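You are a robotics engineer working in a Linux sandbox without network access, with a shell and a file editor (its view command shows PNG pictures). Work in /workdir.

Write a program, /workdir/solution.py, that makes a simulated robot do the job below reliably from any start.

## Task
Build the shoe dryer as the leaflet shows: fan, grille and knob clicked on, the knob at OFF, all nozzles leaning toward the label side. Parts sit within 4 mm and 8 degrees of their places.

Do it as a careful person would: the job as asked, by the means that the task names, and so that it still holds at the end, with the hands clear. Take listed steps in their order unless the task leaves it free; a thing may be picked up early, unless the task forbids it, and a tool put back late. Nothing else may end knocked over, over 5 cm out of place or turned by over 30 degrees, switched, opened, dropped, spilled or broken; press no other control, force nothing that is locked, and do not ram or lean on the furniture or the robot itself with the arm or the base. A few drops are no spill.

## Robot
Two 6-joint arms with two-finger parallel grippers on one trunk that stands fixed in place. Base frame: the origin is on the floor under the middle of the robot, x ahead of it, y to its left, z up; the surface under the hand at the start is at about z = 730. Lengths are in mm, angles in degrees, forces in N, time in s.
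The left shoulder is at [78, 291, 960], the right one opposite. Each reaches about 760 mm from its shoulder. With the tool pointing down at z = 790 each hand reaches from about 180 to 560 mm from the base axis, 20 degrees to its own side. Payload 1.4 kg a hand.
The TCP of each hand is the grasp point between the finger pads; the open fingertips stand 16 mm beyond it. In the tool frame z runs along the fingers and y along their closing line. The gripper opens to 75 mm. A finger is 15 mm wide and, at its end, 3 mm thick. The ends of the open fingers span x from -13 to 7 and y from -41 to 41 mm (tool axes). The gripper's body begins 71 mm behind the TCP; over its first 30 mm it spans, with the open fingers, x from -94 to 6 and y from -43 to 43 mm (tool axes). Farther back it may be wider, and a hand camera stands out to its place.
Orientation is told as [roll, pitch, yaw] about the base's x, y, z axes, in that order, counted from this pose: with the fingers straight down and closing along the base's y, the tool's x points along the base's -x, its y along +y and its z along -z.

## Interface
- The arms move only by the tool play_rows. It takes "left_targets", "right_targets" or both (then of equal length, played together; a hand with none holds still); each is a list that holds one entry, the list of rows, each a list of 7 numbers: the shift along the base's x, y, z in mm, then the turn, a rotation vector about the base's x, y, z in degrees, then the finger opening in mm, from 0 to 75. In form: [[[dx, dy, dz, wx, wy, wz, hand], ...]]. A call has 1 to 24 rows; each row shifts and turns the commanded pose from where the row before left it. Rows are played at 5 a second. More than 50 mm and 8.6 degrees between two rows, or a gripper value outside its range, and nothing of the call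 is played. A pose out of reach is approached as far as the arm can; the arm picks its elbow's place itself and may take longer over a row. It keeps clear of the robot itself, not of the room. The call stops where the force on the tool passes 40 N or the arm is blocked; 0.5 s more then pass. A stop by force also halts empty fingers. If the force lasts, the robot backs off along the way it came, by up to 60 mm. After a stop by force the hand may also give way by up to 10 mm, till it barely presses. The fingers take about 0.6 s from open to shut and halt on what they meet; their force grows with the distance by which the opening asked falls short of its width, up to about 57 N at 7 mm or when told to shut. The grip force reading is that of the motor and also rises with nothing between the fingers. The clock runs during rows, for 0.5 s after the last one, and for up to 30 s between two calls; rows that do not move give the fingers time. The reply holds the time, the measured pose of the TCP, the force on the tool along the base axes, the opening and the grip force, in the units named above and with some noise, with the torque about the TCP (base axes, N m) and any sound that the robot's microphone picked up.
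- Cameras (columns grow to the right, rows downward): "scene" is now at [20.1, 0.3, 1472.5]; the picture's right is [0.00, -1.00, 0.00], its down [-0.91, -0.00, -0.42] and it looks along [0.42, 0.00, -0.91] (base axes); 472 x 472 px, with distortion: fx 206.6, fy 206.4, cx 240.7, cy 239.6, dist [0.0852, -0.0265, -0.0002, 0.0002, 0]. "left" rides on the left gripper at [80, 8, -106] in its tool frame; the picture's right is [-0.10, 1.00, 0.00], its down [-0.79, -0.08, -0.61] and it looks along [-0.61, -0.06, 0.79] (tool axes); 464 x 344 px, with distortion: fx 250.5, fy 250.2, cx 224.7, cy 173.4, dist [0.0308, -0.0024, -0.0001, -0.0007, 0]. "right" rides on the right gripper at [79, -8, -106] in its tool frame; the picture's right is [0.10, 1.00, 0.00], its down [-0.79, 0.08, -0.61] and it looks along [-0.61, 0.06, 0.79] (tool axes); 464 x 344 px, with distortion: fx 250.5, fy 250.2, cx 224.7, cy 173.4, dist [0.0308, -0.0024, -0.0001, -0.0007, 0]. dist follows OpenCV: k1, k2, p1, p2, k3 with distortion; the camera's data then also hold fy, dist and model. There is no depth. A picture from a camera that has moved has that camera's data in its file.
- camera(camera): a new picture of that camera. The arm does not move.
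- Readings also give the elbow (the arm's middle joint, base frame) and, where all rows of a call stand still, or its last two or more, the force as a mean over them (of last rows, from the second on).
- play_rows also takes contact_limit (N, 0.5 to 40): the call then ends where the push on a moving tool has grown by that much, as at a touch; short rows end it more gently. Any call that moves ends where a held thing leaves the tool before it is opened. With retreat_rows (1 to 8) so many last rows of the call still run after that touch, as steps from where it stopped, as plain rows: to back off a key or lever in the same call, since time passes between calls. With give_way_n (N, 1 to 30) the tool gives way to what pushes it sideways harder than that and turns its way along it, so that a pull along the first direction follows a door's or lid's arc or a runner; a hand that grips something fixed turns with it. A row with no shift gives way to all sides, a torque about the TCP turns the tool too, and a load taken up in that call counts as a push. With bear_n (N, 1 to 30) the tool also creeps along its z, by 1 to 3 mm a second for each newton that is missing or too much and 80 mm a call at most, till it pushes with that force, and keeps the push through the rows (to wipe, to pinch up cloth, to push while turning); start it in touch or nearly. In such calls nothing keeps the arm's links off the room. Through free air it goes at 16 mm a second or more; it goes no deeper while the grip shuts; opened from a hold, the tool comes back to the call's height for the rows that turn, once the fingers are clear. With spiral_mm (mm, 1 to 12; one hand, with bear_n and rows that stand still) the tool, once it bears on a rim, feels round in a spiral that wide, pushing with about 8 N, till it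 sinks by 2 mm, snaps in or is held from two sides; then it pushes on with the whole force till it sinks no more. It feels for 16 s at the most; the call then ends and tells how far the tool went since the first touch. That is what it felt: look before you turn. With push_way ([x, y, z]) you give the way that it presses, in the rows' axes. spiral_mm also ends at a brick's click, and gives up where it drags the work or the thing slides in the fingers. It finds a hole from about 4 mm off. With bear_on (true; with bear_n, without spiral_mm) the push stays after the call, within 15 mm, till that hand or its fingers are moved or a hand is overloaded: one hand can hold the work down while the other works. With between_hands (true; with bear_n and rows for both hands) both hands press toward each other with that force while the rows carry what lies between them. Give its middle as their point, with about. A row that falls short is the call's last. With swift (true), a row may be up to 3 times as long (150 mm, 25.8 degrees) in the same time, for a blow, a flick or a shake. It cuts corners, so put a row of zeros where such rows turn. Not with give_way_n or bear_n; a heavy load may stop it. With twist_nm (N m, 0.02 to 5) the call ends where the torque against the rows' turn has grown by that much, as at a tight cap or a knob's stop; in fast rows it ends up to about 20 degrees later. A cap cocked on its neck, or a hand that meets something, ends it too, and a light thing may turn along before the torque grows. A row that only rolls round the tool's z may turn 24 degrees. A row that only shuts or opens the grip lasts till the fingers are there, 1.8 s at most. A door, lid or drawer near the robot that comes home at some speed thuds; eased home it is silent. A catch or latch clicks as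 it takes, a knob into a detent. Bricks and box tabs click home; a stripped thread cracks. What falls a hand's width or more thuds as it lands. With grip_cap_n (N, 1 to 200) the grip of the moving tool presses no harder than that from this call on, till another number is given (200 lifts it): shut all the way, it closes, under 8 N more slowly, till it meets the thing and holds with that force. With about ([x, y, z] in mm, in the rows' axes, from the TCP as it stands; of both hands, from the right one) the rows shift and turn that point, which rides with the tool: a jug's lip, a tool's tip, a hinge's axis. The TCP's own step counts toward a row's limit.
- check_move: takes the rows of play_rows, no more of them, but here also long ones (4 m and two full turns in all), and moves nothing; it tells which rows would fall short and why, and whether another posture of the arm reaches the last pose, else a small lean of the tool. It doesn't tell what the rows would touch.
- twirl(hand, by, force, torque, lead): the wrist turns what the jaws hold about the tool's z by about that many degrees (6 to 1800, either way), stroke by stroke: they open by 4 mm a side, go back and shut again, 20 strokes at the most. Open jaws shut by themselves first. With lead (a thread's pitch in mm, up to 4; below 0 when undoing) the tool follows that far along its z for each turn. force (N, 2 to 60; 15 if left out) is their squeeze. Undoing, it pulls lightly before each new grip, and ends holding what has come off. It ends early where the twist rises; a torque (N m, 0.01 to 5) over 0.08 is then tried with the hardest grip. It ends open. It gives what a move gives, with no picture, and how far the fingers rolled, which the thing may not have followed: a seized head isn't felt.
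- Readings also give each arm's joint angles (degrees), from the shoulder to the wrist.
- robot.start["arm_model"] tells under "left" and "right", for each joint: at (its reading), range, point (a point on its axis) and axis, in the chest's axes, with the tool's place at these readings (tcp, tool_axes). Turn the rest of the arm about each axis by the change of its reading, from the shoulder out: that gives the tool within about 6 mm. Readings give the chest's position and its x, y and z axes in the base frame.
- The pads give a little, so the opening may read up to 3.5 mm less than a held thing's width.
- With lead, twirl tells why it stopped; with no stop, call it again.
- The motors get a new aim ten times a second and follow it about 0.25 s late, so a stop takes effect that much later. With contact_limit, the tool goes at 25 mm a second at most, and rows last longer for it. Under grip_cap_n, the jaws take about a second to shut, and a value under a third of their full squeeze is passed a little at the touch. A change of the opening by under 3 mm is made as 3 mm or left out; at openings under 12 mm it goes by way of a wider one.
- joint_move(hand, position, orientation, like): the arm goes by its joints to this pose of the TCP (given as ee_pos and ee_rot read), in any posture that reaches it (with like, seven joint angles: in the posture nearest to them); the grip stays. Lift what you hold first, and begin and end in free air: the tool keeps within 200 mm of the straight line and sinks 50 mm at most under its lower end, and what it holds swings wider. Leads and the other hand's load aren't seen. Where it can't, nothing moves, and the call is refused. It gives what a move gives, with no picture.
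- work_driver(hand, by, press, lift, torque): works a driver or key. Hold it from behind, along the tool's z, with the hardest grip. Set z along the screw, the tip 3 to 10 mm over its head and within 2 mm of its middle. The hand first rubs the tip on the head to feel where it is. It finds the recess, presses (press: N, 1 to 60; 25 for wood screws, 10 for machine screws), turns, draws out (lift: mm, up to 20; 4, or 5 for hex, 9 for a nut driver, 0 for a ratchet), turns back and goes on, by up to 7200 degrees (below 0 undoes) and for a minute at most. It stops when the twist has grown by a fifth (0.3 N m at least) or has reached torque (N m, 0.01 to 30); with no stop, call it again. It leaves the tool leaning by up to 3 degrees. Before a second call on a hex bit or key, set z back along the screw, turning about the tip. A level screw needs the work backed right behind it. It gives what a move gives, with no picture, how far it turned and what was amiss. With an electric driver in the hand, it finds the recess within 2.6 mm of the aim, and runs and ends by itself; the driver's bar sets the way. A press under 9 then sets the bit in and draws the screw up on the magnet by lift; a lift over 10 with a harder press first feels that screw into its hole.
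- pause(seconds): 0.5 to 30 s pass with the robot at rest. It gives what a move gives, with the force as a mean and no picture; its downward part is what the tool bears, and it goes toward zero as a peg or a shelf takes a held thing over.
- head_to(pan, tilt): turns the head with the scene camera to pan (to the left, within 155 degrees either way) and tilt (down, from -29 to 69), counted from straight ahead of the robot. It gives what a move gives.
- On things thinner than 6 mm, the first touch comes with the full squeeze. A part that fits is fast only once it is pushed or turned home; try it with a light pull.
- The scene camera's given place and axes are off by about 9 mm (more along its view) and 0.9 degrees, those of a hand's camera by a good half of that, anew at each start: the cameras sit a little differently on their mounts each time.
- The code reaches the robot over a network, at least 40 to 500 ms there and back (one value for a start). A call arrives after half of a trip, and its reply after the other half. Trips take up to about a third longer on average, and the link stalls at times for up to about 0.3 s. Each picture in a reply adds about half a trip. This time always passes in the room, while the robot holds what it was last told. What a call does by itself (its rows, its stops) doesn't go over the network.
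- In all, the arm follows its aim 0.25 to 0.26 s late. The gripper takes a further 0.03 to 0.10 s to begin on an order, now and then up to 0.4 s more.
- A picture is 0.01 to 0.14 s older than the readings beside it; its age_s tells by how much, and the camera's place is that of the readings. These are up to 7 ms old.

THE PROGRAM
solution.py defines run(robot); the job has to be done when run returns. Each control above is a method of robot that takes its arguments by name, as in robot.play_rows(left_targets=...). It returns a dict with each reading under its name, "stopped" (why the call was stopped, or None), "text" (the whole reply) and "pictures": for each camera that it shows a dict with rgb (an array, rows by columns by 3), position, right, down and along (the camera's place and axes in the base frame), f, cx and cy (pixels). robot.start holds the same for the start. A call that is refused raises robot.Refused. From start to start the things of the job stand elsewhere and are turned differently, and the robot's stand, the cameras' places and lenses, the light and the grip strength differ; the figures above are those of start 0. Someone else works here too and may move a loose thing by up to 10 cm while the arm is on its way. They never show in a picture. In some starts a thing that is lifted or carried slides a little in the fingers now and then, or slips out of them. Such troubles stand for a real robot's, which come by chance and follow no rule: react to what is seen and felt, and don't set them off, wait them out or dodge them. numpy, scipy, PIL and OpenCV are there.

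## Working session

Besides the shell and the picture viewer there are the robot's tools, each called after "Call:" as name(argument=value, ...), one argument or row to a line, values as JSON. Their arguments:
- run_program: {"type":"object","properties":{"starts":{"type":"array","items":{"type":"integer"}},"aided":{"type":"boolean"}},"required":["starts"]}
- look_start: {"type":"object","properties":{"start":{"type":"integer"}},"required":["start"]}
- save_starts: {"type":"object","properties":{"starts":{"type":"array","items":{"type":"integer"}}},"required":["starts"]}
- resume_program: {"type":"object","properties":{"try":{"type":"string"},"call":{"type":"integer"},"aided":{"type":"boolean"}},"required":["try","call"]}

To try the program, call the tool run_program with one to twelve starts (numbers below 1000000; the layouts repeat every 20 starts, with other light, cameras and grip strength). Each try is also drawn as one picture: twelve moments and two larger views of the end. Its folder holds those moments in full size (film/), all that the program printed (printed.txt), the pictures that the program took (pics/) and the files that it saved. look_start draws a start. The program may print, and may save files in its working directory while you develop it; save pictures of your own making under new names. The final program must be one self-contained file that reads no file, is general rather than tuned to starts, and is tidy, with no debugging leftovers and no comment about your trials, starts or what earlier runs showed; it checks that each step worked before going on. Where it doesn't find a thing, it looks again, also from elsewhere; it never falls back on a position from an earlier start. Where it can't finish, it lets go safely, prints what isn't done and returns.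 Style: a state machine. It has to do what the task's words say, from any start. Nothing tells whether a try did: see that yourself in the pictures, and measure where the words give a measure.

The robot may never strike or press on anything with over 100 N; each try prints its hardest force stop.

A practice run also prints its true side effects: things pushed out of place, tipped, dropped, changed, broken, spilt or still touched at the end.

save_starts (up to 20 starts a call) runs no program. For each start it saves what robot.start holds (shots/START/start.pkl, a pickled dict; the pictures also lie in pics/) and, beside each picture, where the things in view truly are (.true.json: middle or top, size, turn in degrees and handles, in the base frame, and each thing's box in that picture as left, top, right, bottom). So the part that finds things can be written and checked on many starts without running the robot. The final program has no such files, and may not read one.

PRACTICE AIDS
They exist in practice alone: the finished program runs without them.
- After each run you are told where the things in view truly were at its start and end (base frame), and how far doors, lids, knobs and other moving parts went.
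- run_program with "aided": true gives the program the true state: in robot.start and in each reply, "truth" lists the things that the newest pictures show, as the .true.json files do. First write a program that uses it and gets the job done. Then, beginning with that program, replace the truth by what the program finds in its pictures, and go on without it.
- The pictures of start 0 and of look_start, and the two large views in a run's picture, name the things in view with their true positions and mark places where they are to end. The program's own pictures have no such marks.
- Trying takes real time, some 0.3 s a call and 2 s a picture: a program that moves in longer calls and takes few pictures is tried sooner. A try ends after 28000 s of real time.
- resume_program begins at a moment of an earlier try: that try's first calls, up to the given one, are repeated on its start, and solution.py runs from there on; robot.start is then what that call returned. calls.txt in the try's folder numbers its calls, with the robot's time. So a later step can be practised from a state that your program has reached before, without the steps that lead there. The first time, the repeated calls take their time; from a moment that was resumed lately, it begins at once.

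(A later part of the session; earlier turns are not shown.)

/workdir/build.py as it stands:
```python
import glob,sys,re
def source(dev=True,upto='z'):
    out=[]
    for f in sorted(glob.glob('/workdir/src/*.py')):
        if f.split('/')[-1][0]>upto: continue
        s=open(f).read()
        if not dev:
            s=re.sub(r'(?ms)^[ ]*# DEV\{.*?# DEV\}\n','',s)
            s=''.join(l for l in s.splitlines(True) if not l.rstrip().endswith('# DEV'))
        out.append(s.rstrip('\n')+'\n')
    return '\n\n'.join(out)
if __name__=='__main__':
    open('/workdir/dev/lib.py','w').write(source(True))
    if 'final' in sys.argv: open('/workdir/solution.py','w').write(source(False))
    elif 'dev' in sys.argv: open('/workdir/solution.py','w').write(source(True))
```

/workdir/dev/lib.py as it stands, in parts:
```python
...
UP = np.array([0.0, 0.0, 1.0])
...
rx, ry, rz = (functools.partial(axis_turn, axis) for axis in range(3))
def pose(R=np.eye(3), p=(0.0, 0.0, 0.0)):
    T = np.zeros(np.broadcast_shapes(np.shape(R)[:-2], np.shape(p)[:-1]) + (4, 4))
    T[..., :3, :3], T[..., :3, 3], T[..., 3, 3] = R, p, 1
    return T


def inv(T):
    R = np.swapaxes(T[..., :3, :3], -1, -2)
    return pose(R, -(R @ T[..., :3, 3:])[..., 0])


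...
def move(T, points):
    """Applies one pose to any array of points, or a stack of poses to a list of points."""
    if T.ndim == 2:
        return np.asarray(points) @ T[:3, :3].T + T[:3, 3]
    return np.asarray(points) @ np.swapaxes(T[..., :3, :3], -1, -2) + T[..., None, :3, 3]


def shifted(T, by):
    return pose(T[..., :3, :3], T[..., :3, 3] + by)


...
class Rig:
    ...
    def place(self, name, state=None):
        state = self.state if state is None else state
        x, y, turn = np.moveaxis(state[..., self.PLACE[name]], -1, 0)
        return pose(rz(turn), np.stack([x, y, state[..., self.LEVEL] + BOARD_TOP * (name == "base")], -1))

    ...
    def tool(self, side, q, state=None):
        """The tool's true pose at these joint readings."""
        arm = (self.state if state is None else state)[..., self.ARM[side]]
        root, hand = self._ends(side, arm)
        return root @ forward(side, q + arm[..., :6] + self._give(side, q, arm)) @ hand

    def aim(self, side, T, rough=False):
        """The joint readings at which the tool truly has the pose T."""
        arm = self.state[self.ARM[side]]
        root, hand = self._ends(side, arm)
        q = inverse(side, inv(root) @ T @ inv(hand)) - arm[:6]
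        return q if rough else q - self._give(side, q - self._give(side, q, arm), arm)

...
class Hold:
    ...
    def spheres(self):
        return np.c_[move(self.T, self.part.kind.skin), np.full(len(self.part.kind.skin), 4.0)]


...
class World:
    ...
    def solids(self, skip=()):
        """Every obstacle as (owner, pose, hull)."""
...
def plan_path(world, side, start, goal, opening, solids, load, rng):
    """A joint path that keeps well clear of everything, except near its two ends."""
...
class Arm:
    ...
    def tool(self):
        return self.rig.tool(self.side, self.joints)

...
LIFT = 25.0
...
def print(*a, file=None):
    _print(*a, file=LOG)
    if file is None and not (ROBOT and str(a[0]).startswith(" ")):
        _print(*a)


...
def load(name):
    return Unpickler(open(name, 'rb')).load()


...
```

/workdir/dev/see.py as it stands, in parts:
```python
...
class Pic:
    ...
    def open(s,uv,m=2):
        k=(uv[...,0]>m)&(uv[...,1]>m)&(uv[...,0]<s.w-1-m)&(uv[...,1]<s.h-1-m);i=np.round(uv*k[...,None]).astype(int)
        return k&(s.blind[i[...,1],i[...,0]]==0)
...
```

```bash
cd /workdir; python3 - <<'E'
import cv2,json,numpy as np
d='runs/054_start82/pics/'
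ims=[cv2.rotate(cv2.imread(d+n+'.png'),cv2.ROTATE_180) for n in ('870_left','873_left','881_left','912_left')]
im=np.vstack([np.hstack(ims[:2]),np.hstack(ims[2:])]);cv2.imwrite('/tmp/v.png',(255*(im/255.)**.7).astype(np.uint8))
for n in ('881_left','912_left'):
    j=json.load(open(d+n+'.json'));print({k:j[k] for k in j if k in('position','along','down','right')})
E
grep -n "PARKED =" src/*.py; grep -n "def aim" -A14 src/e_rig.py; grep -n "def reach" -A12 src/e_rig.py; grep -n "def retreat" -A14 src/h_arm.py; grep -n "def joints" -A6 src/h_arm.py
```

```text
{'position': [323.5, 194.5, 961.4], 'right': [0.4489, 0.8912, 0.0645], 'down': [0.4655, -0.2948, 0.8345], 'along': [0.7627, -0.3446, -0.5473]}
{'position': [305.6, 200.7, 975.7], 'right': [0.4494, 0.891, 0.0649], 'down': [0.453, -0.2899, 0.843], 'along': [0.7699, -0.3495, -0.5339]}
src/h_arm.py:12:PARKED = np.array([42.0, -4.0, 96.0, 70.0, 0.0, 0.0])
85:    def aim(self, side, T, rough=False):
86-        """The joint readings at which the tool truly has the pose T."""
87-        arm = self.state[self.ARM[side]]
88-        root, hand = self._ends(side, arm)
89-        q = inverse(side, inv(root) @ T @ inv(hand)) - arm[:6]
90-        return q if rough else q - self._give(side, q - self._give(side, q, arm), arm)
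91-
92-    def reach(self, side, T):
93-        """Rough joint readings for tool poses, and the degrees left to a limit, as read or truly."""
94-        q = self.aim(side, T, rough=True)
95-        return q, np.minimum(joint_room(q), joint_room(q + self.state[self.ARM[side]][:6]))
96-
97-    def links(self, side, q):
98-        """Spheres round the arm's links at these joint readings."""
99-        arm = self.state[self.ARM[side]]
92:    def reach(self, side, T):
93-        """Rough joint readings for tool poses, and the degrees left to a limit, as read or truly."""
94-        q = self.aim(side, T, rough=True)
95-        return q, np.minimum(joint_room(q), joint_room(q + self.state[self.ARM[side]][:6]))
96-
97-    def links(self, side, q):
98-        """Spheres round the arm's links at these joint readings."""
99-        arm = self.state[self.ARM[side]]
100-        centres, radii = arm_beads(side, q + arm[:6])
101-        return move(self._ends(side, arm)[0], centres), radii
102-
103-    def camera(self, picture, state=None):
104-        state = self.state if state is None else state
89:    def retreat(self, goal, stride=6.0):
90-        """Draws open fingers straight toward a pose, as far as they go. After a push the joints are slow to turn round."""
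91-        with contextlib.suppress(Setback):
92-            self.creep(goal, unit((goal - self.tool)[:3, 3]), stride=stride, within=3, give=26)
93-
94-    def _back_out(self, solids):
95-        """Draws fingers that are still close beside something straight back from it."""
96-        tools = self.tool @ pose(p=np.outer(np.arange(0, 61, 5), -UP))
97-        gaps = self.world.clearance(self.side, tools, self.opening, solids)
98-        free = np.minimum.accumulate((gaps > gaps[0] - 1.5) & (self.rig.reach(self.side, tools)[1] > -1))
99-        best = np.where(free, np.minimum(gaps, 10), -np.inf).argmax()
100-        if gaps[0] < 5 and gaps[best] > gaps[0] + 3:
101-            print('    back out', gaps.round(), best, file=LOG)  # DEV
102-            self.retreat(tools[best])
103-
24:    def joints(self):
25-        return inverse(self.side, read_pose(self.reply, self.side))
26-
27-    @property
28-    def tool(self):
29-        return self.rig.tool(self.side, self.joints)
30-
```

View /tmp/v.png

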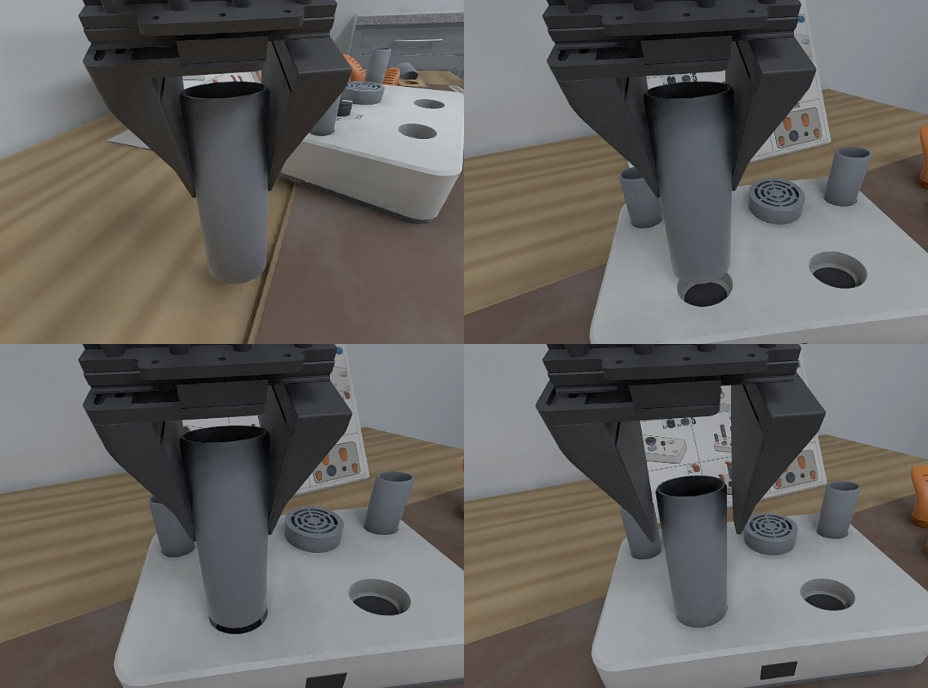

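```bash
cd /workdir; python3 build.py dev; python3 -c "import ast;ast.parse(open('solution.py').read())"
```

```text
(no output)
```

Call:
run_program(
  starts=[82,71,72,73,75,78],
)

```text
start 82: the program ran to its end; ended at 1740 s after 1266 calls; force stops 1, the hardest at 40 N; side effects: none; picture: runs/055_start82/film.png
truly, at the start (base frame, mm): white dryer base middle [449.0, 84.0, 775.0], turned 73.0 degrees; blue air filter middle [265.0, -126.0, 747.0], turned 61.0 degrees; short air tube middle [447.0, 337.0, 777.0], turned -154.0 degrees; small orange nozzle middle [299.0, 313.0, 771.0], turned -18.0 degrees; short air tube middle [599.0, -188.0, 743.0], turned -99.0 degrees; small orange nozzle middle [405.0, -185.0, 771.0], turned -16.0 degrees; long air tube middle [562.0, 342.0, 795.0], turned -153.0 degrees; large orange nozzle middle [417.0, 432.0, 780.0], turned -105.0 degrees; long air tube middle [327.0, -444.0, 747.0], turned -2.0 degrees; large orange nozzle middle [479.0, -251.0, 780.0], turned 72.0 degrees; black fan rotor middle [211.0, 104.0, 752.0], turned -7.0 degrees; grey fan grille middle [239.0, 21.0, 749.0], turned 105.0 degrees; black timer knob middle [280.0, -57.0, 748.0], turned -140.0 degrees; brown work board middle [380.0, 70.0, 744.0], turned -90.0 degrees
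truly, at the end (base frame, mm): white dryer base middle [449.0, 84.0, 775.0], turned 73.0 degrees; blue air filter middle [476.0, 42.0, 807.0], turned 71.0 degrees; short air tube middle [520.0, 176.0, 821.0], turned -107.0 degrees; small orange nozzle middle [530.0, 174.0, 876.0], turned 73.0 degrees; short air tube middle [454.0, -31.0, 821.0], turned 72.0 degrees; small orange nozzle middle [463.0, -34.0, 876.0], turned 73.0 degrees; long air tube middle [422.0, 150.0, 849.0], turned -107.0 degrees; large orange nozzle middle [437.0, 145.0, 940.0], turned 73.0 degrees; long air tube middle [390.0, 45.0, 849.0], turned 72.0 degrees; large orange nozzle middle [406.0, 40.0, 940.0], turned 74.0 degrees; grey fan grille middle [476.0, 42.0, 810.0], turned -130.0 degrees; black timer knob middle [502.0, 113.0, 809.0], turned 72.0 degrees
PICK: the hand met something

start 71: the program ran to its end; ended at 1388 s after 1057 calls; force stops 0; side effects: none; picture: runs/055_start71/film.png
truly, at the start (base frame, mm): white dryer base middle [485.0, -80.0, 775.0], turned -90.0 degrees; blue air filter middle [290.0, -41.0, 747.0], turned 175.0 degrees; short air tube middle [511.0, 158.0, 777.0], turned 15.0 degrees; small orange nozzle middle [444.0, 215.0, 771.0], turned -12.0 degrees; short air tube middle [606.0, -441.0, 767.0], turned 87.0 degrees; small orange nozzle middle [465.0, -299.0, 751.0], turned 66.0 degrees; long air tube middle [588.0, 167.0, 805.0], turned -92.0 degrees; large orange nozzle middle [409.0, 340.0, 770.0], turned 29.0 degrees; long air tube middle [487.0, -489.0, 805.0], turned -13.0 degrees; large orange nozzle middle [482.0, -375.0, 754.0], turned 98.0 degrees; black fan rotor middle [273.0, 87.0, 754.0], turned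 -137.0 degrees; grey fan grille middle [330.0, -132.0, 749.0], turned -90.0 degrees; black timer knob middle [330.0, -207.0, 748.0], turned -140.0 degrees; brown work board middle [430.0, -80.0, 744.0], turned -90.0 degrees
truly, at the end (base frame, mm): white dryer base middle [485.0, -80.0, 775.0], turned -90.0 degrees; blue air filter middle [448.0, -47.0, 807.0], turned 112.0 degrees; short air tube middle [446.0, 28.0, 821.0], turned -91.0 degrees; small orange nozzle middle [435.0, 28.0, 876.0], turned -90.0 degrees; short air tube middle [446.0, -188.0, 821.0], turned 91.0 degrees; small orange nozzle middle [437.0, -187.0, 876.0], turned -91.0 degrees; long air tube middle [531.0, -24.0, 849.0], turned -90.0 degrees; large orange nozzle middle [514.0, -25.0, 940.0], turned -90.0 degrees; long air tube middle [530.0, -135.0, 849.0], turned 91.0 degrees; large orange nozzle middle [513.0, -136.0, 940.0], turned -90.0 degrees; grey fan grille middle [447.0, -48.0, 810.0], turned -74.0 degrees; black timer knob middle [443.0, -124.0, 809.0], turned -89.0 degrees

start 72: the program ran to its end; ended at 1638 s after 1152 calls; force stops 0; side effects: none; picture: runs/055_start72/film.png
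truly, at the start (base frame, mm): white dryer base middle [489.0, -85.0, 775.0], turned -92.0 degrees; blue air filter middle [325.0, 175.0, 747.0], turned 53.0 degrees; short air tube middle [562.0, 169.0, 777.0], turned 110.0 degrees; small orange nozzle middle [471.0, 141.0, 771.0], turned 169.0 degrees; short air tube middle [572.0, -297.0, 777.0], turned -116.0 degrees; small orange nozzle middle [462.0, -332.0, 771.0], turned 27.0 degrees; long air tube middle [595.0, 279.0, 805.0], turned 178.0 degrees; large orange nozzle middle [365.0, 263.0, 780.0], turned 148.0 degrees; long air tube middle [569.0, -477.0, 805.0], turned -163.0 degrees; large orange nozzle middle [436.0, -469.0, 780.0], turned -44.0 degrees; black fan rotor middle [318.0, 60.0, 754.0], turned 126.0 degrees; grey fan grille middle [296.0, -150.0, 749.0], turned -91.0 degrees; black timer knob middle [262.0, -261.0, 745.0], turned 91.0 degrees; brown work board middle [434.0, -83.0, 744.0], turned -92.0 degrees
truly, at the end (base frame, mm): white dryer base middle [490.0, -85.0, 775.0], turned -91.0 degrees; blue air filter middle [453.0, -51.0, 807.0], turned 14.0 degrees; short air tube middle [452.0, 25.0, 821.0], turned 88.0 degrees; small orange nozzle middle [441.0, 25.0, 876.0], turned -92.0 degrees; short air tube middle [447.0, -191.0, 821.0], turned -90.0 degrees; small orange nozzle middle [437.0, -190.0, 876.0], turned -93.0 degrees; long air tube middle [537.0, -30.0, 849.0], turned 93.0 degrees; large orange nozzle middle [520.0, -29.0, 940.0], turned -91.0 degrees; long air tube middle [534.0, -140.0, 849.0], turned -92.0 degrees; large orange nozzle middle [517.0, -139.0, 940.0], turned -92.0 degrees; grey fan grille middle [452.0, -52.0, 810.0], turned -92.0 degrees; black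 timer knob middle [446.0, -127.0, 809.0], turned -86.0 degrees
PICK: the small nozzle is not where it was

start 73: the program ran to its end; ended at 2634 s after 1671 calls; force stops 0; side effects: dryer nozzle3 on the floor; picture: runs/055_start73/film.png
truly, at the start (base frame, mm): white dryer base middle [535.0, 20.0, 775.0], turned -90.0 degrees; blue air filter middle [322.0, 147.0, 747.0], turned -35.0 degrees; short air tube middle [698.0, 307.0, 746.0], turned 163.0 degrees; small orange nozzle middle [435.0, 250.0, 775.0], turned -90.0 degrees; short air tube middle [633.0, -219.0, 777.0], turned 106.0 degrees; small orange nozzle middle [512.0, -233.0, 771.0], turned 146.0 degrees; long air tube middle [542.0, 399.0, 805.0], turned 77.0 degrees; large orange nozzle middle [484.0, 456.0, 749.0], turned 168.0 degrees; long air tube middle [582.0, -369.0, 805.0], turned -17.0 degrees; large orange nozzle middle [494.0, -384.0, 780.0], turned 139.0 degrees; black fan rotor middle [524.0, 264.0, 754.0], turned 116.0 degrees; grey fan grille middle [322.0, -14.0, 749.0], turned 17.0 degrees; black timer knob middle [380.0, -160.0, 748.0], turned -28.0 degrees
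truly, at the end (base frame, mm): white dryer base middle [535.0, 20.0, 775.0], turned -90.0 degrees; blue air filter middle [498.0, 52.0, 807.0], turned -25.0 degrees; short air tube middle [494.0, 128.0, 821.0], turned 90.0 degrees; small orange nozzle middle [484.0, 128.0, 876.0], turned -90.0 degrees; short air tube middle [496.0, -88.0, 821.0], turned 90.0 degrees; small orange nozzle middle [486.0, -89.0, 876.0], turned -90.0 degrees; long air tube middle [579.0, 74.0, 849.0], turned 90.0 degrees; large orange nozzle middle [562.0, 74.0, 940.0], turned -89.0 degrees; long air tube middle [579.0, -34.0, 849.0], turned 90.0 degrees; grey fan grille middle [497.0, 52.0, 810.0], turned 84.0 degrees; black timer knob middle [493.0, -24.0, 809.0], turned -91.0 degrees
PICK: the long tube cannot be made out in the fingers
INSERT: the short tube cannot be made out in the fingers
PUT_DOWN: a move was stopped: stopped in row 16 (right hand): the held thing left the tool; the commanded pose is now the measured one
RECOVER: the large nozzle has slipped out
Not done: a large nozzle is not fitted.

start 75: the program ran to its end; ended at 1374 s after 1029 calls; force stops 0; side effects: none; picture: runs/055_start75/film.png
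truly, at the start (base frame, mm): white dryer base middle [435.0, 70.0, 775.0], turned -90.0 degrees; blue air filter middle [208.0, 167.0, 744.0], turned 47.0 degrees; short air tube middle [489.0, 327.0, 777.0], turned 25.0 degrees; small orange nozzle middle [335.0, 300.0, 775.0], turned -90.0 degrees; short air tube middle [570.0, -225.0, 767.0], turned 166.0 degrees; small orange nozzle middle [399.0, -145.0, 771.0], turned 23.0 degrees; long air tube middle [488.0, 455.0, 805.0], turned 77.0 degrees; large orange nozzle middle [281.0, 444.0, 780.0], turned -38.0 degrees; long air tube middle [442.0, -349.0, 805.0], turned 141.0 degrees; large orange nozzle middle [401.0, -240.0, 780.0], turned 17.0 degrees; black fan rotor middle [423.0, 378.0, 754.0], turned -38.0 degrees; grey fan grille middle [240.0, 29.0, 749.0], turned 169.0 degrees; black timer knob middle [269.0, -111.0, 748.0], turned 36.0 degrees; brown work board middle [380.0, 70.0, 744.0], turned -90.0 degrees
truly, at the end (base frame, mm): white dryer base middle [435.0, 70.0, 775.0], turned -90.0 degrees; blue air filter middle [397.0, 103.0, 807.0], turned -28.0 degrees; short air tube middle [395.0, 178.0, 821.0], turned -91.0 degrees; small orange nozzle middle [385.0, 178.0, 876.0], turned -90.0 degrees; short air tube middle [396.0, -38.0, 821.0], turned -91.0 degrees; small orange nozzle middle [386.0, -38.0, 876.0], turned -90.0 degrees; long air tube middle [481.0, 126.0, 849.0], turned 90.0 degrees; large orange nozzle middle [465.0, 126.0, 940.0], turned -90.0 degrees; long air tube middle [481.0, 15.0, 849.0], turned -89.0 degrees; large orange nozzle middle [464.0, 15.0, 940.0], turned -90.0 degrees; grey fan grille middle [397.0, 102.0, 810.0], turned -154.0 degrees; black timer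 knob middle [393.0, 26.0, 809.0], turned -90.0 degrees

start 78: the program ran to its end; ended at 1414 s after 1073 calls; force stops 0; side effects: none; picture: runs/055_start78/film.png
truly, at the start (base frame, mm): white dryer base middle [485.0, -80.0, 775.0], turned -90.0 degrees; blue air filter middle [274.0, 140.0, 747.0], turned 118.0 degrees; short air tube middle [566.0, 259.0, 777.0], turned -64.0 degrees; small orange nozzle middle [464.0, 171.0, 771.0], turned 18.0 degrees; short air tube middle [551.0, -265.0, 777.0], turned 87.0 degrees; small orange nozzle middle [463.0, -290.0, 771.0], turned 138.0 degrees; long air tube middle [667.0, 196.0, 747.0], turned -90.0 degrees; large orange nozzle middle [475.0, 305.0, 780.0], turned -19.0 degrees; long air tube middle [315.0, -348.0, 805.0], turned -92.0 degrees; large orange nozzle middle [472.0, -495.0, 780.0], turned -31.0 degrees; black fan rotor middle [369.0, 322.0, 754.0], turned 144.0 degrees; grey fan grille middle [330.0, -132.0, 749.0], turned -90.0 degrees; black timer knob middle [363.0, -266.0, 748.0], turned 177.0 degrees; brown work board middle [430.0, -80.0, 744.0], turned -90.0 degrees
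truly, at the end (base frame, mm): white dryer base middle [485.0, -80.0, 775.0], turned -90.0 degrees; blue air filter middle [447.0, -47.0, 807.0], turned -164.0 degrees; short air tube middle [445.0, 27.0, 821.0], turned -91.0 degrees; small orange nozzle middle [434.0, 27.0, 876.0], turned -90.0 degrees; short air tube middle [446.0, -188.0, 821.0], turned 90.0 degrees; small orange nozzle middle [436.0, -188.0, 876.0], turned -91.0 degrees; long air tube middle [530.0, -26.0, 849.0], turned 89.0 degrees; large orange nozzle middle [512.0, -26.0, 940.0], turned -90.0 degrees; long air tube middle [529.0, -135.0, 849.0], turned -90.0 degrees; large orange nozzle middle [512.0, -135.0, 940.0], turned -91.0 degrees; grey fan grille middle [447.0, -48.0, 810.0], turned -82.0 degrees; black timer knob middle [443.0, -124.0, 809.0], turned -90.0 degrees
```

```bash
cd /workdir; grep -n "slipped\|left the tool\|cannot be made" runs/055_start73/log.txt | cut -c1-160; n=$(grep -n "left the tool" runs/055_start73/log.txt | head -1 | cut -d: -f1); sed -n "$((n-40)),$((n+14))p" runs/055_start73/log.txt | cut -c1-170; for s in 82 71 72 73 75 78; do grep " MB " runs/055_start$s/log.txt | sed -n '2p;3p;$p' | tr '\n' ';'; echo; done
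```

```text
445:PICK: the long tube cannot be made out in the fingers
603:INSERT: the short tube cannot be made out in the fingers
1025:  stopped right 1456.9 stopped in row 16 (right hand): the held thing left the tool; the comm
1026:PUT_DOWN: a move was stopped: stopped in row 16 (right hand): the held thing left the tool; the commanded pose is now the measured one
1028:RECOVER: the large nozzle has slipped out
   try (0, 0) True [ 0.  -0.2 -1.3]
      creep 37.8 [-0.  0.  0.] [0.1 0.1 0. ] 2.7 [1.8 1.4 0.5]
      creep 34.5 [-0.1  0.4 -0. ] [ 0.1 -0.1 -0.1] 0.0 [-1.5 -0.1 -1. ]
      creep 27.9 [-0.5  0.3 -0.1] [ 0.1 -0.1 -0.1] 3.4 [ 0.3 -1.6 -0.3]
      creep 25.3 [1.4 1.2 0.3] [ 0.4 -0.5 -0.1] 0.0 [-2. -1. -2.]
      creep 14.4 [-2.6 -0.5 -0.5] [ 0.   0.2 -0.1] 5.5 [-1.6 -1.4 -1. ]
      creep 13.9 [1.  0.3 0.2] [ 0.3 -0.4 -0.1] 0.0 [6.6 2.7 0.8]
      creep 4.0 [-0.9 -0.3 -0.2] [ 0.1  0.1 -0.2] 2.7 [5.3 2.1 0.9]
      creep 2.7 [1.  0.3 0.2] [ 0.3 -0.4 -0.1] 0.0 [-1.7 -0.5 -1. ]
983 CHECK 1413.8 MB 312 363
    refit small nozzle True 61 0.74 [-0.2  1.1 -0.4  0.1 -0.1  0.2] -0.03
    shot 079 small nozzle
   seated small nozzle [ 0.5  1.6 -1.3] [-0.1 -0.1  0.1]
   seated small nozzle [ 0.5  1.6 -1.3] [-0.1 -0.1  0.1]
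984 CHOOSE 1413.8 MB 312 363
   large nozzle [(9.3, [('right', [483.0, -397.0, 740.0], 20), ('right', [362.0, -60.0, 740.0], 20), ('right', [362.0, -60.0, 740.0], 40), ('right', [581.0, -36.0, 900.0]
987 PICK 1419.2 MB 312 363
    refit large nozzle True 104 0.96 [ 0.1  0.7  0.4 -0.1  0.7  0.2] 0.1
    shot 080 large nozzle
      creep 4.6 [0.5 1.5 0.5] [0.1 1.  0.2] 0.0 [-0.7  1.4  0.2]
      creep 0.0 [ 2.3 -1.1  0.2] [-0.5 -0.2  0.1] 0.3 [-1.1  0.2 -0.4]
      creep 31.3 [-0.8  0.2 -0.1] [-0.5 -0.1  0.1] 0.0 [-0.4 -0.6  1.6]
      creep 24.9 [-0.5  0.1 -0.1] [-0.6 -0.1  0.1] 0.0 [-0.4  0.   1. ]
      creep 17.2 [-0.9 -1.  -0.5] [-0.5 -0.2  0.1] 0.0 [ 0.2 -0.1  0.2]
      creep 9.3 [ 0.3 -0.3 -0. ] [-0.6 -0.2  0.1] 0.0 [-0.2 -0.1  0.4]
      creep 0.9 [0.7 0.5 0.3] [-0.7 -0.3  0.1] -0.4 [-0.8  0.2  0. ]
      creep 0.0 [ 1.1 -0.3  0.2] [-0.8 -0.5  0.1] -2.1 [-1.1  0.1 -0.6]
      creep 0.0 [-0.6  0.5  0. ] [-0.   0.2  0. ] -2.8 [ 0.8 -1.1 -1.3]
    refit large nozzle True 124 0.98 [ 0.2 -0.  -0.1  0.2 -0.4 -0.5] 0.12
    shot 081 large nozzle
    before [ 0.8 -0.5  2.2 -0.1 -0.2  0.1]
    width 42.9 44.2 [ 0.7 -0.4  2.1 -0.1 -0.2  0.2]
      creep 25.0 [0. 0. 0.] [0. 0. 0.] 4.2 [ 1.8 -0.9 -1.2]
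      creep 22.2 [ 1.8 -0.4  0. ] [-0.1 -0.4  0.1] 0.0 [-0.4 -0.1 -0.8]
      creep 15.5 [ 0.2 -0.5  0. ] [-0.2 -0.3 -0. ] 0.0 [-1.6 -0.6 -1.3]
      creep 8.5 [-0.7  0.2  0. ] [-0.1 -0.5  0. ] 0.0 [ 0.6 -1.  -0.9]
    hold [(117, 121)] [ 2.6  0.2  0.9 -0.9  0.7  1.3] -0.0
1007 CARRY 1444.6 MB 312 363
   carry [(8.4, [('right', [581.0, -36.0, 900.0], 19), ('right', [362.0, -60.0, 740.0], 19), ('right', [362.0, -60.0, 740.0], 40), ('right', [581.0, -36.0, 900.0], 40)])]
1007 PUT_DOWN 1444.6 MB 312 363
  stopped right 1456.9 stopped in row 16 (right hand): the held thing left the tool; the comm
PUT_DOWN: a move was stopped: stopped in row 16 (right hand): the held thing left the tool; the commanded pose is now the measured one
1009 RECOVER 1456.9 MB 312 363
RECOVER: the large nozzle has slipped out
1010 RECOVER 1459.0 MB 312 363
1010 FIND 1459.0 MB 312 363
  targets [[363, -75, 750]]
    in seat large nozzle 0.0 [ 1.1  0.4  0.5 -0.4 -0.6 -1.4]
    large nozzle [] None
1028 FIND 1497.7 MB 312 363
  targets [[702, -202, 750], [391, -380, 750], [394, 420, 750], [562, -201, 750], [393, 240, 750], [561, -381, 750]]
    in seat large nozzle 0.0 [ 0.6 -0.2  0.3  1.  -0.6 -0.4]
    large nozzle [] None
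1072 FIND 1568.3 MB 317 363
  targets [[704, 418, 750], [563, 239, 750], [701, -382, 750], [392, -200, 750], [394, 420, 750], [391, -380, 750]]
65 FIND 109.9 MB 272 272;142 FIND 257.1 MB 255 377;1266 WITHDRAW 1739.8 MB 257 377;
65 FIND 108.6 MB 276 276;138 CHOOSE 239.1 MB 259 357;1057 WITHDRAW 1388.1 MB 262 357;
65 FIND 109.3 MB 274 274;147 CHOOSE 262.4 MB 253 367;1152 WITHDRAW 1637.5 MB 256 367;
66 FIND 120.8 MB 274 274;137 CHOOSE 242.7 MB 273 363;1671 WITHDRAW 2629.4 MB 318 363;
66 FIND 110.6 MB 275 275;134 CHOOSE 217.4 MB 269 362;1029 WITHDRAW 1373.5 MB 272 362;
66 FIND 107.7 MB 272 272;141 CHOOSE 240.1 MB 259 369;1073 WITHDRAW 1413.5 MB 262 369;
```

View /workdir/runs/055_start73/film.png

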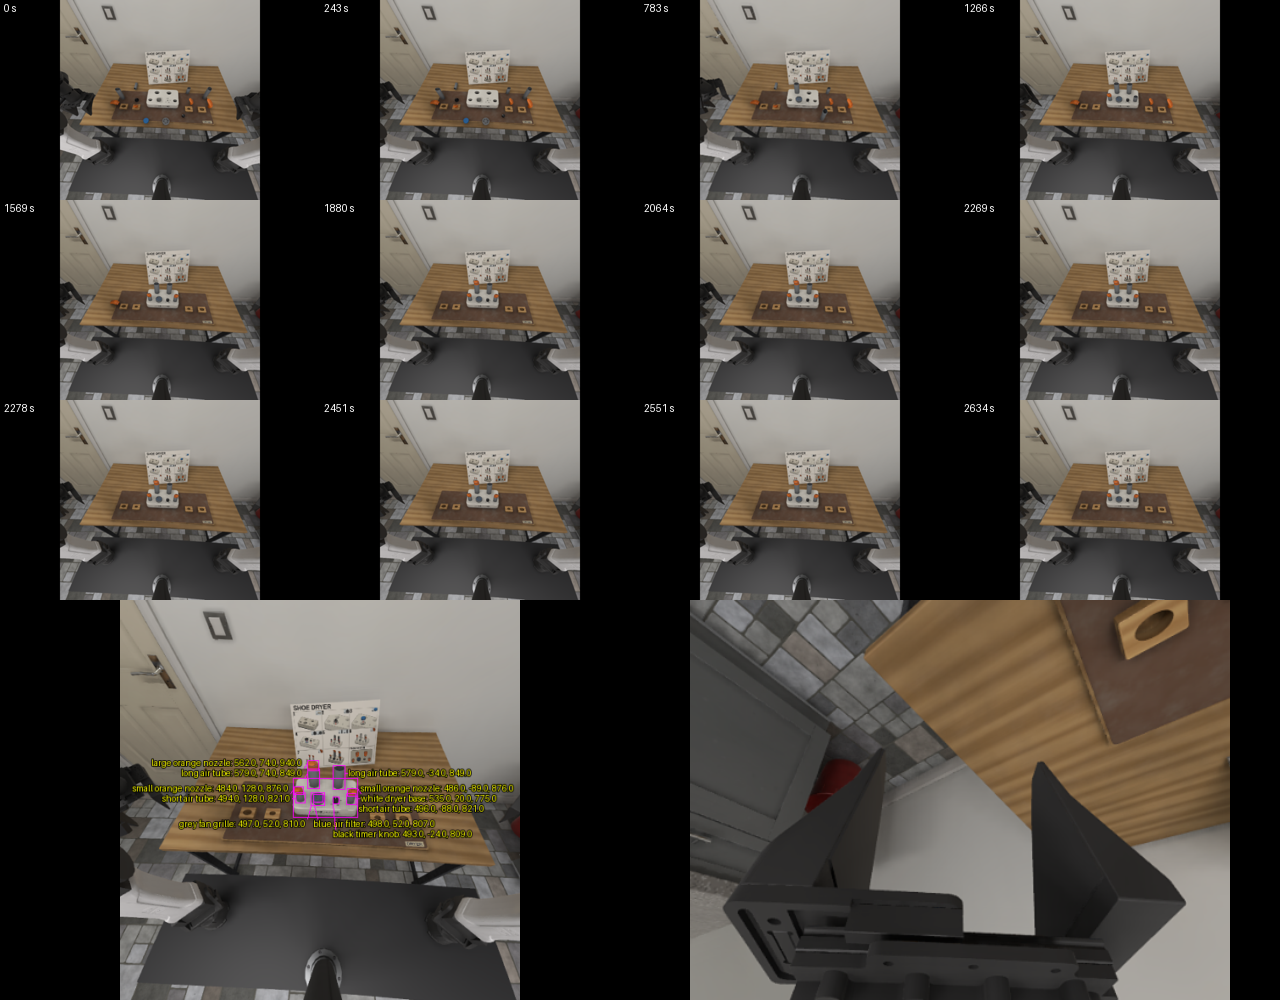

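```bash
cd /workdir; cat src/j_plan.py; sed -n '/def follow/,/def creep/p' src/h_arm.py
```

```text
# ---------------------------------------------------------------- choosing grips

BACK_OFF = pose(p=(0, 0, -38))
LIFT = 25.0
Leg = collections.namedtuple("Leg", "side grip width gap squeeze source target final cost")


def free_spots(world, solids, count):
    """Places on the board, well apart, that have the most room and lie at a handy distance."""
    spots = move(world.rig.place("board"), box(np.arange(-370, 371, 20), np.arange(-120, 121, 20), [BOARD_TOP]))
    standing = [solid for solid in solids if solid[2] is not FIXTURES["board"].hulls[0]]
    merit, chosen = world.room(spots[:, None] + 9 * UP, np.zeros(1), standing, floor=0) - abs(spots[:, 0] - 340) / 8, []
    while len(chosen) < count:
        chosen.append(spots[merit.argmax()])
        merit[norm(spots - chosen[-1]) < 75] -= 100
    return np.array(chosen)


class Route:
    """The cheapest chain of grips that takes a part to its goal, resting it on the board between them.

    Place 0 is where the part lies, place 1 its goal. A chain ends there, or at a fixed cost where
    the part is let fall flat. A hold replaces the first grip. Clearances are tested only for the
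    grips that the cheapest chain would use.
    """

    REGRIP = 7.0

    def __init__(self, world, part, goal, depth, hold=None, shunned=(), spare=False):
        self.world, self.kind, self.depth, self.hold = world, part.kind, depth, hold
        self.solids = world.solids([part])
        self.places = np.array([goal if hold else part.T, goal])
        self.place_costs, self.ends = np.array([np.inf, 0]), np.array([False, True])
        grips = part.kind.grips_at(self.places[0])
        grips = grips.joined(*(self._spare_grips(T) for T in self.places[bool(hold):] if spare), *([hold.grip()] if hold else []))
        self.grips, self.widths, self.gaps, self.squeezes, self.grip_costs = grips
        self.handles = self.kind.twins[:, None] @ self.grips
        self.held = bool(hold) & (np.arange(len(self.grips)) == len(self.grips) - 1)
        self.costs = np.stack([self._reach_costs(T, True) for T in self.places])
        self.costs[1] += self._sight_costs() + self._fingertip_costs() + (9 * hold.setbacks * self.held if hold else 0)
        for side, tool in shunned:
            step = step_between(self.places[:, None, None] @ self.handles, tool)
            self.costs[:, :, list(SIDE).index(side)] += 4 * np.exp(-(norm(step * [1, 1, 1, 0.7, 0.7, 0.7]) / 20) ** 2)
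        self.tested = np.zeros(self.costs.shape, bool)
        self.leg = self._search()
        if self.leg is None or self.leg.cost > self.REGRIP + 2:
            self._add_resting_places()
            self.leg = self._search()

    def _spare_grips(self, place):
        """Some of the part's spare grips that an arm can take freely at a place."""
        spare, found = self.kind.spare_grips(), []
        spare = spare.only(move(place @ spare.tools, GUARDED[:8] * (1, 0.7, 1))[..., 2].min(1) > self.world.rig.level)
        for side in SIDE:
            tools = place @ spare.tools
            grips = spare.only(np.flatnonzero((self.world.rig.reach(side, tools)[1] > 3) & (tools[:, 2, 2] < 0.1))[:1500])
            if len(grips.tools):
                gaps = np.min([self.world.clearance(side, place @ grips.tools @ shift, grips.widths + grips.gaps, self.solids) - needed
                               for shift, needed in ((np.eye(4), 0.5), (BACK_OFF, 6))], 0)
                grips = self.kind.usable(grips.only(np.flatnonzero(gaps > 0)[:200]))
                found.append(grips.only(np.argsort(grips.costs + np.arange(len(grips.costs)) / 30)[:60]))
        return spare.only(slice(0)).joined(*found)

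    def _reach_costs(self, place, allowed):
        """By twin, arm and grip: how awkward the arm's posture is at a place."""
        costs = np.full((len(self.handles), 2, len(self.grips)), np.inf)
        tools = place @ self.handles
        allowed = allowed & (tools[..., 2, 2] < 0.1)
        for arm, side in enumerate(SIDE):
            q, room = self.world.rig.reach(side, tools[allowed])
            awkward = (np.maximum(14 - room, 0) / 9) ** 2 + (q[:, 4] / 70) ** 2 + (q[:, 5] / 130) ** 2
            costs[:, arm][allowed] = np.where(room > 3, awkward, np.inf)
        return costs

    def _sight_costs(self):
        """By twin, arm and grip: how badly the hand's camera sees the part's underside meet its seat."""
        cameras = np.stack([self.handles @ self.world.rig.mount[side] for side in SIDE], 1)
        ray = move(inv(cameras), [[0, 0, -8.0]])[..., 0, :]
        off_axis, steep = angle_between(ray, UP), angle_between(cameras[..., :3, 3], UP)
        flat = len(self.kind.alike) >= len(SPINS)
        return (3 * ramp(off_axis, 22, 36) + 7 * ramp(off_axis, 33, 42)
                + (10 if flat else 3) * ramp(steep, 30, 10) + 3 * ramp(steep, 65, 88))

    def _fingertip_costs(self):
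        """By grip: a cap does not click if the fingertips come down on the base first."""
        tips = move(self.grips, FINGER_RINGS[-2:].reshape(-1, 3))[..., 2].min(-1)
        return 14 * ramp(tips, 4, 0.5) * (self.kind in (KNOB, GRILLE))

    def _upper_side(self):
        """The side of the part that the hand is on, or comes from: above, and for a part upside down the robot's side."""
        if self.hold:
            return -self.hold.T[2, :3]
        ahead, _, up = self.places[0, :3, :3]
        return up if up[2] > -0.9 else up + min(SPINS[:, :3, 0], key=ahead.dot)

    def _add_resting_places(self):
        world, kind, board = self.world, self.kind, self.world.rig.place("board")
        standing = [solid for solid in self.solids if solid[2] is not FIXTURES["board"].hulls[0]]
        chosen = free_spots(world, self.solids, 12)
        places, costs, place_costs, ends = [self.places], [self.costs], [self.place_costs], [self.ends]
        spheres = gripper_spheres(self.widths + self.gaps)
        for number, rest in enumerate(kind.rests_like(self._upper_side())):
            lowest = [(move(rest @ handles, spheres[..., :3])[..., 2] - spheres[..., 3]).min(-1) for handles in self.handles]
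            spins = len(kind.twins) > 4 and abs(rest[2, 2]) > 0.99
            tries = (pose(p=chosen)[:, None] @ SPINS[:1 if spins else None] @ rest).reshape(-1, 4, 4)
            skin = move(tries, kind.skin)
            gaps = world.room(skin, np.zeros(len(kind.skin)), standing, floor=0)
            fits = (gaps > 18) & (abs(move(inv(board), skin)[..., :2]) < BOARD_SIZE - 8).all((1, 2))
            places.append(tries[fits])
            costs += [self._reach_costs(T, np.array(lowest) > np.where(self.held, -2, 2))[None] for T in tries[fits]]
            place_costs.append(self.REGRIP + 3 * (number > 0) + 6 * (number > 2) + 5 * (number > 4) + 2 * ramp(gaps[fits], 50, 18))
            ends.append(np.full(fits.sum(), number >= len(kind.rests)))
        self.places, self.costs, self.place_costs, self.ends = map(np.concatenate, (places, costs, place_costs, ends))
        self.tested = np.concatenate([self.tested, np.zeros(self.costs[2:].shape, bool)])

    def _test(self, place, through):
        """Adds the cost of tight clearance to the untested grips at a place that look best."""
        ranked = np.where(self.tested[place], np.inf, self.costs[place] + through)
        best = np.argsort(ranked, None)[:24]
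        twins, arms, grips = np.unravel_index(best[np.isfinite(ranked.flat[best])], ranked.shape)
        lift, openings = (self.depth + LIFT, self.widths + RELEASE_GAP) if place == 1 else (LIFT, self.widths + self.gaps)
        for arm, side in enumerate(SIDE):
            twin, grip = twins[arms == arm], grips[arms == arm]
            if len(grip):
                tools = self.places[place] @ self.handles[twin, grip]
                tools = np.concatenate([tools, tools @ BACK_OFF, shifted(tools, lift * UP)])
                _, room = self.world.rig.reach(side, tools)
                gaps = self.world.clearance(side, tools, np.tile(openings[grip], 3), self.solids).reshape(3, -1)
                room = room.reshape(3, -1).min(0)
                free = (room > 1) & (gaps.min(0) > np.where(self.held[grip], -2, 0.5)) & (gaps[1] > 6)
                eyes = (tools[len(grip):2 * len(grip)] @ self.world.rig.mount[side])[:, :3, 3]
                top = move(self.places[place], self.kind.centre) + (8 + self.depth * (place == 1)) * UP
                tight = 2.2 * ramp(gaps.min(0), 9, 0) ** 2 + 3 * ramp(room, 10, 1) + 5 * ~self.world.in_sight(eyes, top, self.solids)
                self.costs[place, twin, arm, grip] += np.where(free, tight, np.inf)
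                self.tested[place, twin, arm, grip] = True

    def _chain(self, via):
        """The cheapest chain as (place, arm, grip, next place) with its cost, and what each hold costs from there."""
        to_go = np.where(self.ends, self.place_costs, np.inf)
        for _ in range(4):
            holding = (via + to_go[:, None, None]).min(0)
            picking = via + self.grip_costs + holding
            to_go = self.place_costs + np.where(self.ends, 0, picking.min((1, 2)))
        if self.hold:
            arm = list(SIDE).index(self.hold.side)
            picking[0] = np.inf
            picking[0, arm, -1] = holding[arm, -1]
        chain, place, cost = [], 0, picking[0].min()
        while not self.ends[place] and np.isfinite(cost) and len(chain) < 6:
            arm, grip = np.unravel_index(picking[place].argmin(), picking[place].shape)
            chain.append((place, arm, grip, (via[:, arm, grip] + to_go).argmin()))
            place = chain[-1][3]
        return chain, cost, holding

    def _search(self):
        via = self.costs.min(1)
        for _ in range(400):
            chain, cost, holding = self._chain(via)
            if not chain:
                return None
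            stops = [(place, self.costs[place, :, arm, grip].argmin(), arm, grip)
                     for source, arm, grip, target in chain for place in (source, target)]
            untested = [stop for stop in stops[bool(self.hold):] if not self.tested[stop]]
            if not untested:
                (source, first, arm, grip), (target, second, _, _) = stops[:2]
                self.chain = [(list(SIDE)[a], np.round(self.places[p][:3, 3]).tolist(), round(float(angle_between(-(self.places[p] @ self.handles[t, g])[:3, 2], UP)))) for p, t, a, g in stops]  # DEV
                return Leg(list(SIDE)[arm], self.grips[grip], self.widths[grip], self.gaps[grip], self.squeezes[grip],
                           self.places[source] @ self.kind.twins[first], self.places[target] @ self.kind.twins[second], target == 1, cost)
            for place, _, arm, grip in untested:
                through = np.minimum(holding, cost) + self.grip_costs
                through[arm, grip] = -100
                self._test(place, through)
                via[place] = self.costs[place].min(0)
        return None


def next_leg(*task):
    """The first leg of the cheapest route, with spare grips where the usual ones do badly."""
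    routes = [Route(*task)]
    if routes[0].leg is None or routes[0].leg.cost > 2 * Route.REGRIP + 2:
        routes.append(Route(*task, spare=True))
    CHAINS[:] = [(round(float(route.leg.cost), 1), route.chain) if route.leg else None for route in routes]  # DEV
    return min((route.leg for route in routes if route.leg), key=lambda leg: leg.cost, default=None)


CHAINS = []  # DEV
    def follow(self, tools, pace, rest=1, **options):
        """Goes through true tool poses in rows of at most pace mm, then rests for some rows."""
        poses = np.concatenate([read_pose(self.reply, self.side)[None], forward(self.side, self.rig.aim(self.side, tools))])
        steps = step_between(poses[:-1], poses[1:])
        marks = np.r_[0, np.cumsum(np.maximum(norm(steps[:, :3]) / pace, norm(steps[:, 3:]) / min(7.5, pace / 3)))]
        at = np.linspace(0, marks[-1], int(marks[-1]) + 2)
        i = np.clip(np.searchsorted(marks, at) - 1, 0, len(steps) - 1)
        poses = stepped(poses[i], steps[i] * ((at - marks[i]) / (np.diff(marks)[i] + 1e-9))[:, None])
        return self.play([*step_between(poses[:-1], poses[1:]), *np.zeros((rest, 6))], **options)

    def creep(self, goal, way=-UP, point=(0, 0, 0), stride=6.0, within=0.8, touch=0.0, give=14.0):
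```

```bash
cd /workdir; python3 build.py >/dev/null; grep -n "BOARD_SIZE =\|^BLOCKS" src/*.py; sed -n '/^def table/,/^def /p' src/e_rig.py | head -30; cat > dev/t93.py <<'E'
import lib
from lib import *
job=lib.load('/workdir/runs/055_start73/state1007.pkl')
w=job.world;arm=job.busy_arm;hold=arm.held
print('table',w.table.verts.round().tolist()); print('board',w.rig.place('board')[:3,3],w.rig.level)
target=job.leg.target@pose(rx(-2.5*(job.leg.target[2,2]>.99)));print(target.round(2))
goal=shifted(target,LIFT*UP)@inv(hold.T)
path=plan_path(w,arm.side,arm.joints,w.rig.aim(arm.side,goal),arm.width,w.solids(),hold.spheres(),arm.rng)
T=w.rig.tool(arm.side,path)@hold.T
for t in T[::3]: print(move(t,hold.part.kind.centre).round(), round(move(t,hold.part.kind.corners)[:,2].min()-740))
E
cd dev; python3 t93.py; grep -h -B1 -A3 "has slipped out" ../runs/0[345]*/log.txt | grep -c slipped;  grep -l "has slipped out" ../runs/0[345]*/log.txt ../runs/05[234]*/printed.txt | tr '\n' ' '; ls -d ../runs/0[345]* | wc -l
```

```text
src/c_fixtures.py:93:BOARD_SIZE = np.array([420.0, 160.0])
src/c_fixtures.py:96:BLOCKS = [(side * x, -35.0, a, b) for side in (-1, 1) for x, a, b in ((230.0, 13.8, 10.3), (340.0, 18.9, 13.9))]
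table [[268.0, 668.0, 680.0], [268.0, 668.0, 1230.0], [268.0, -624.0, 680.0], [268.0, -624.0, 1230.0], [996.0, -624.0, 680.0], [996.0, -624.0, 1230.0], [996.0, 668.0, 680.0], [996.0, 668.0, 1230.0]]
board [482.43  19.24 730.34] 730.3359324889377
[[  1.    -0.     0.   362.07]
 [ -0.     1.     0.04 -60.44]
 [ -0.    -0.04   1.   740.34]
 [  0.     0.     0.     1.  ]]
[ 496. -382.  805.] 25
[ 496. -383.  837.] 57
[ 494. -382.  869.] 89
[ 489. -379.  902.] 122
[ 480. -375.  935.] 154
[ 470. -370.  967.] 187
[ 460. -356.  986.] 206
[ 457. -327.  979.] 199
[ 451. -301.  973.] 193
[ 442. -277.  966.] 187
[ 432. -256.  960.] 181
[ 421. -237.  954.] 175
[ 410. -221.  948.] 170
[ 399. -207.  943.] 165
[ 389. -196.  939.] 161
[ 380. -186.  935.] 157
[ 372. -177.  932.] 154
[ 366. -168.  929.] 151
[ 361. -159.  927.] 149
[ 358. -150.  926.] 147
[ 357. -139.  925.] 145
[ 356. -127.  924.] 144
[ 355. -112.  923.] 143
[354. -96. 922.] 142
[355. -81. 909.] 128
[360. -76. 870.] 89
[362. -75. 831.] 50
4
../runs/033_start11/log.txt ../runs/041_start25/log.txt ../runs/049_start43/log.txt ../runs/055_start73/log.txt ../runs/054_start70/printed.txt 93
```

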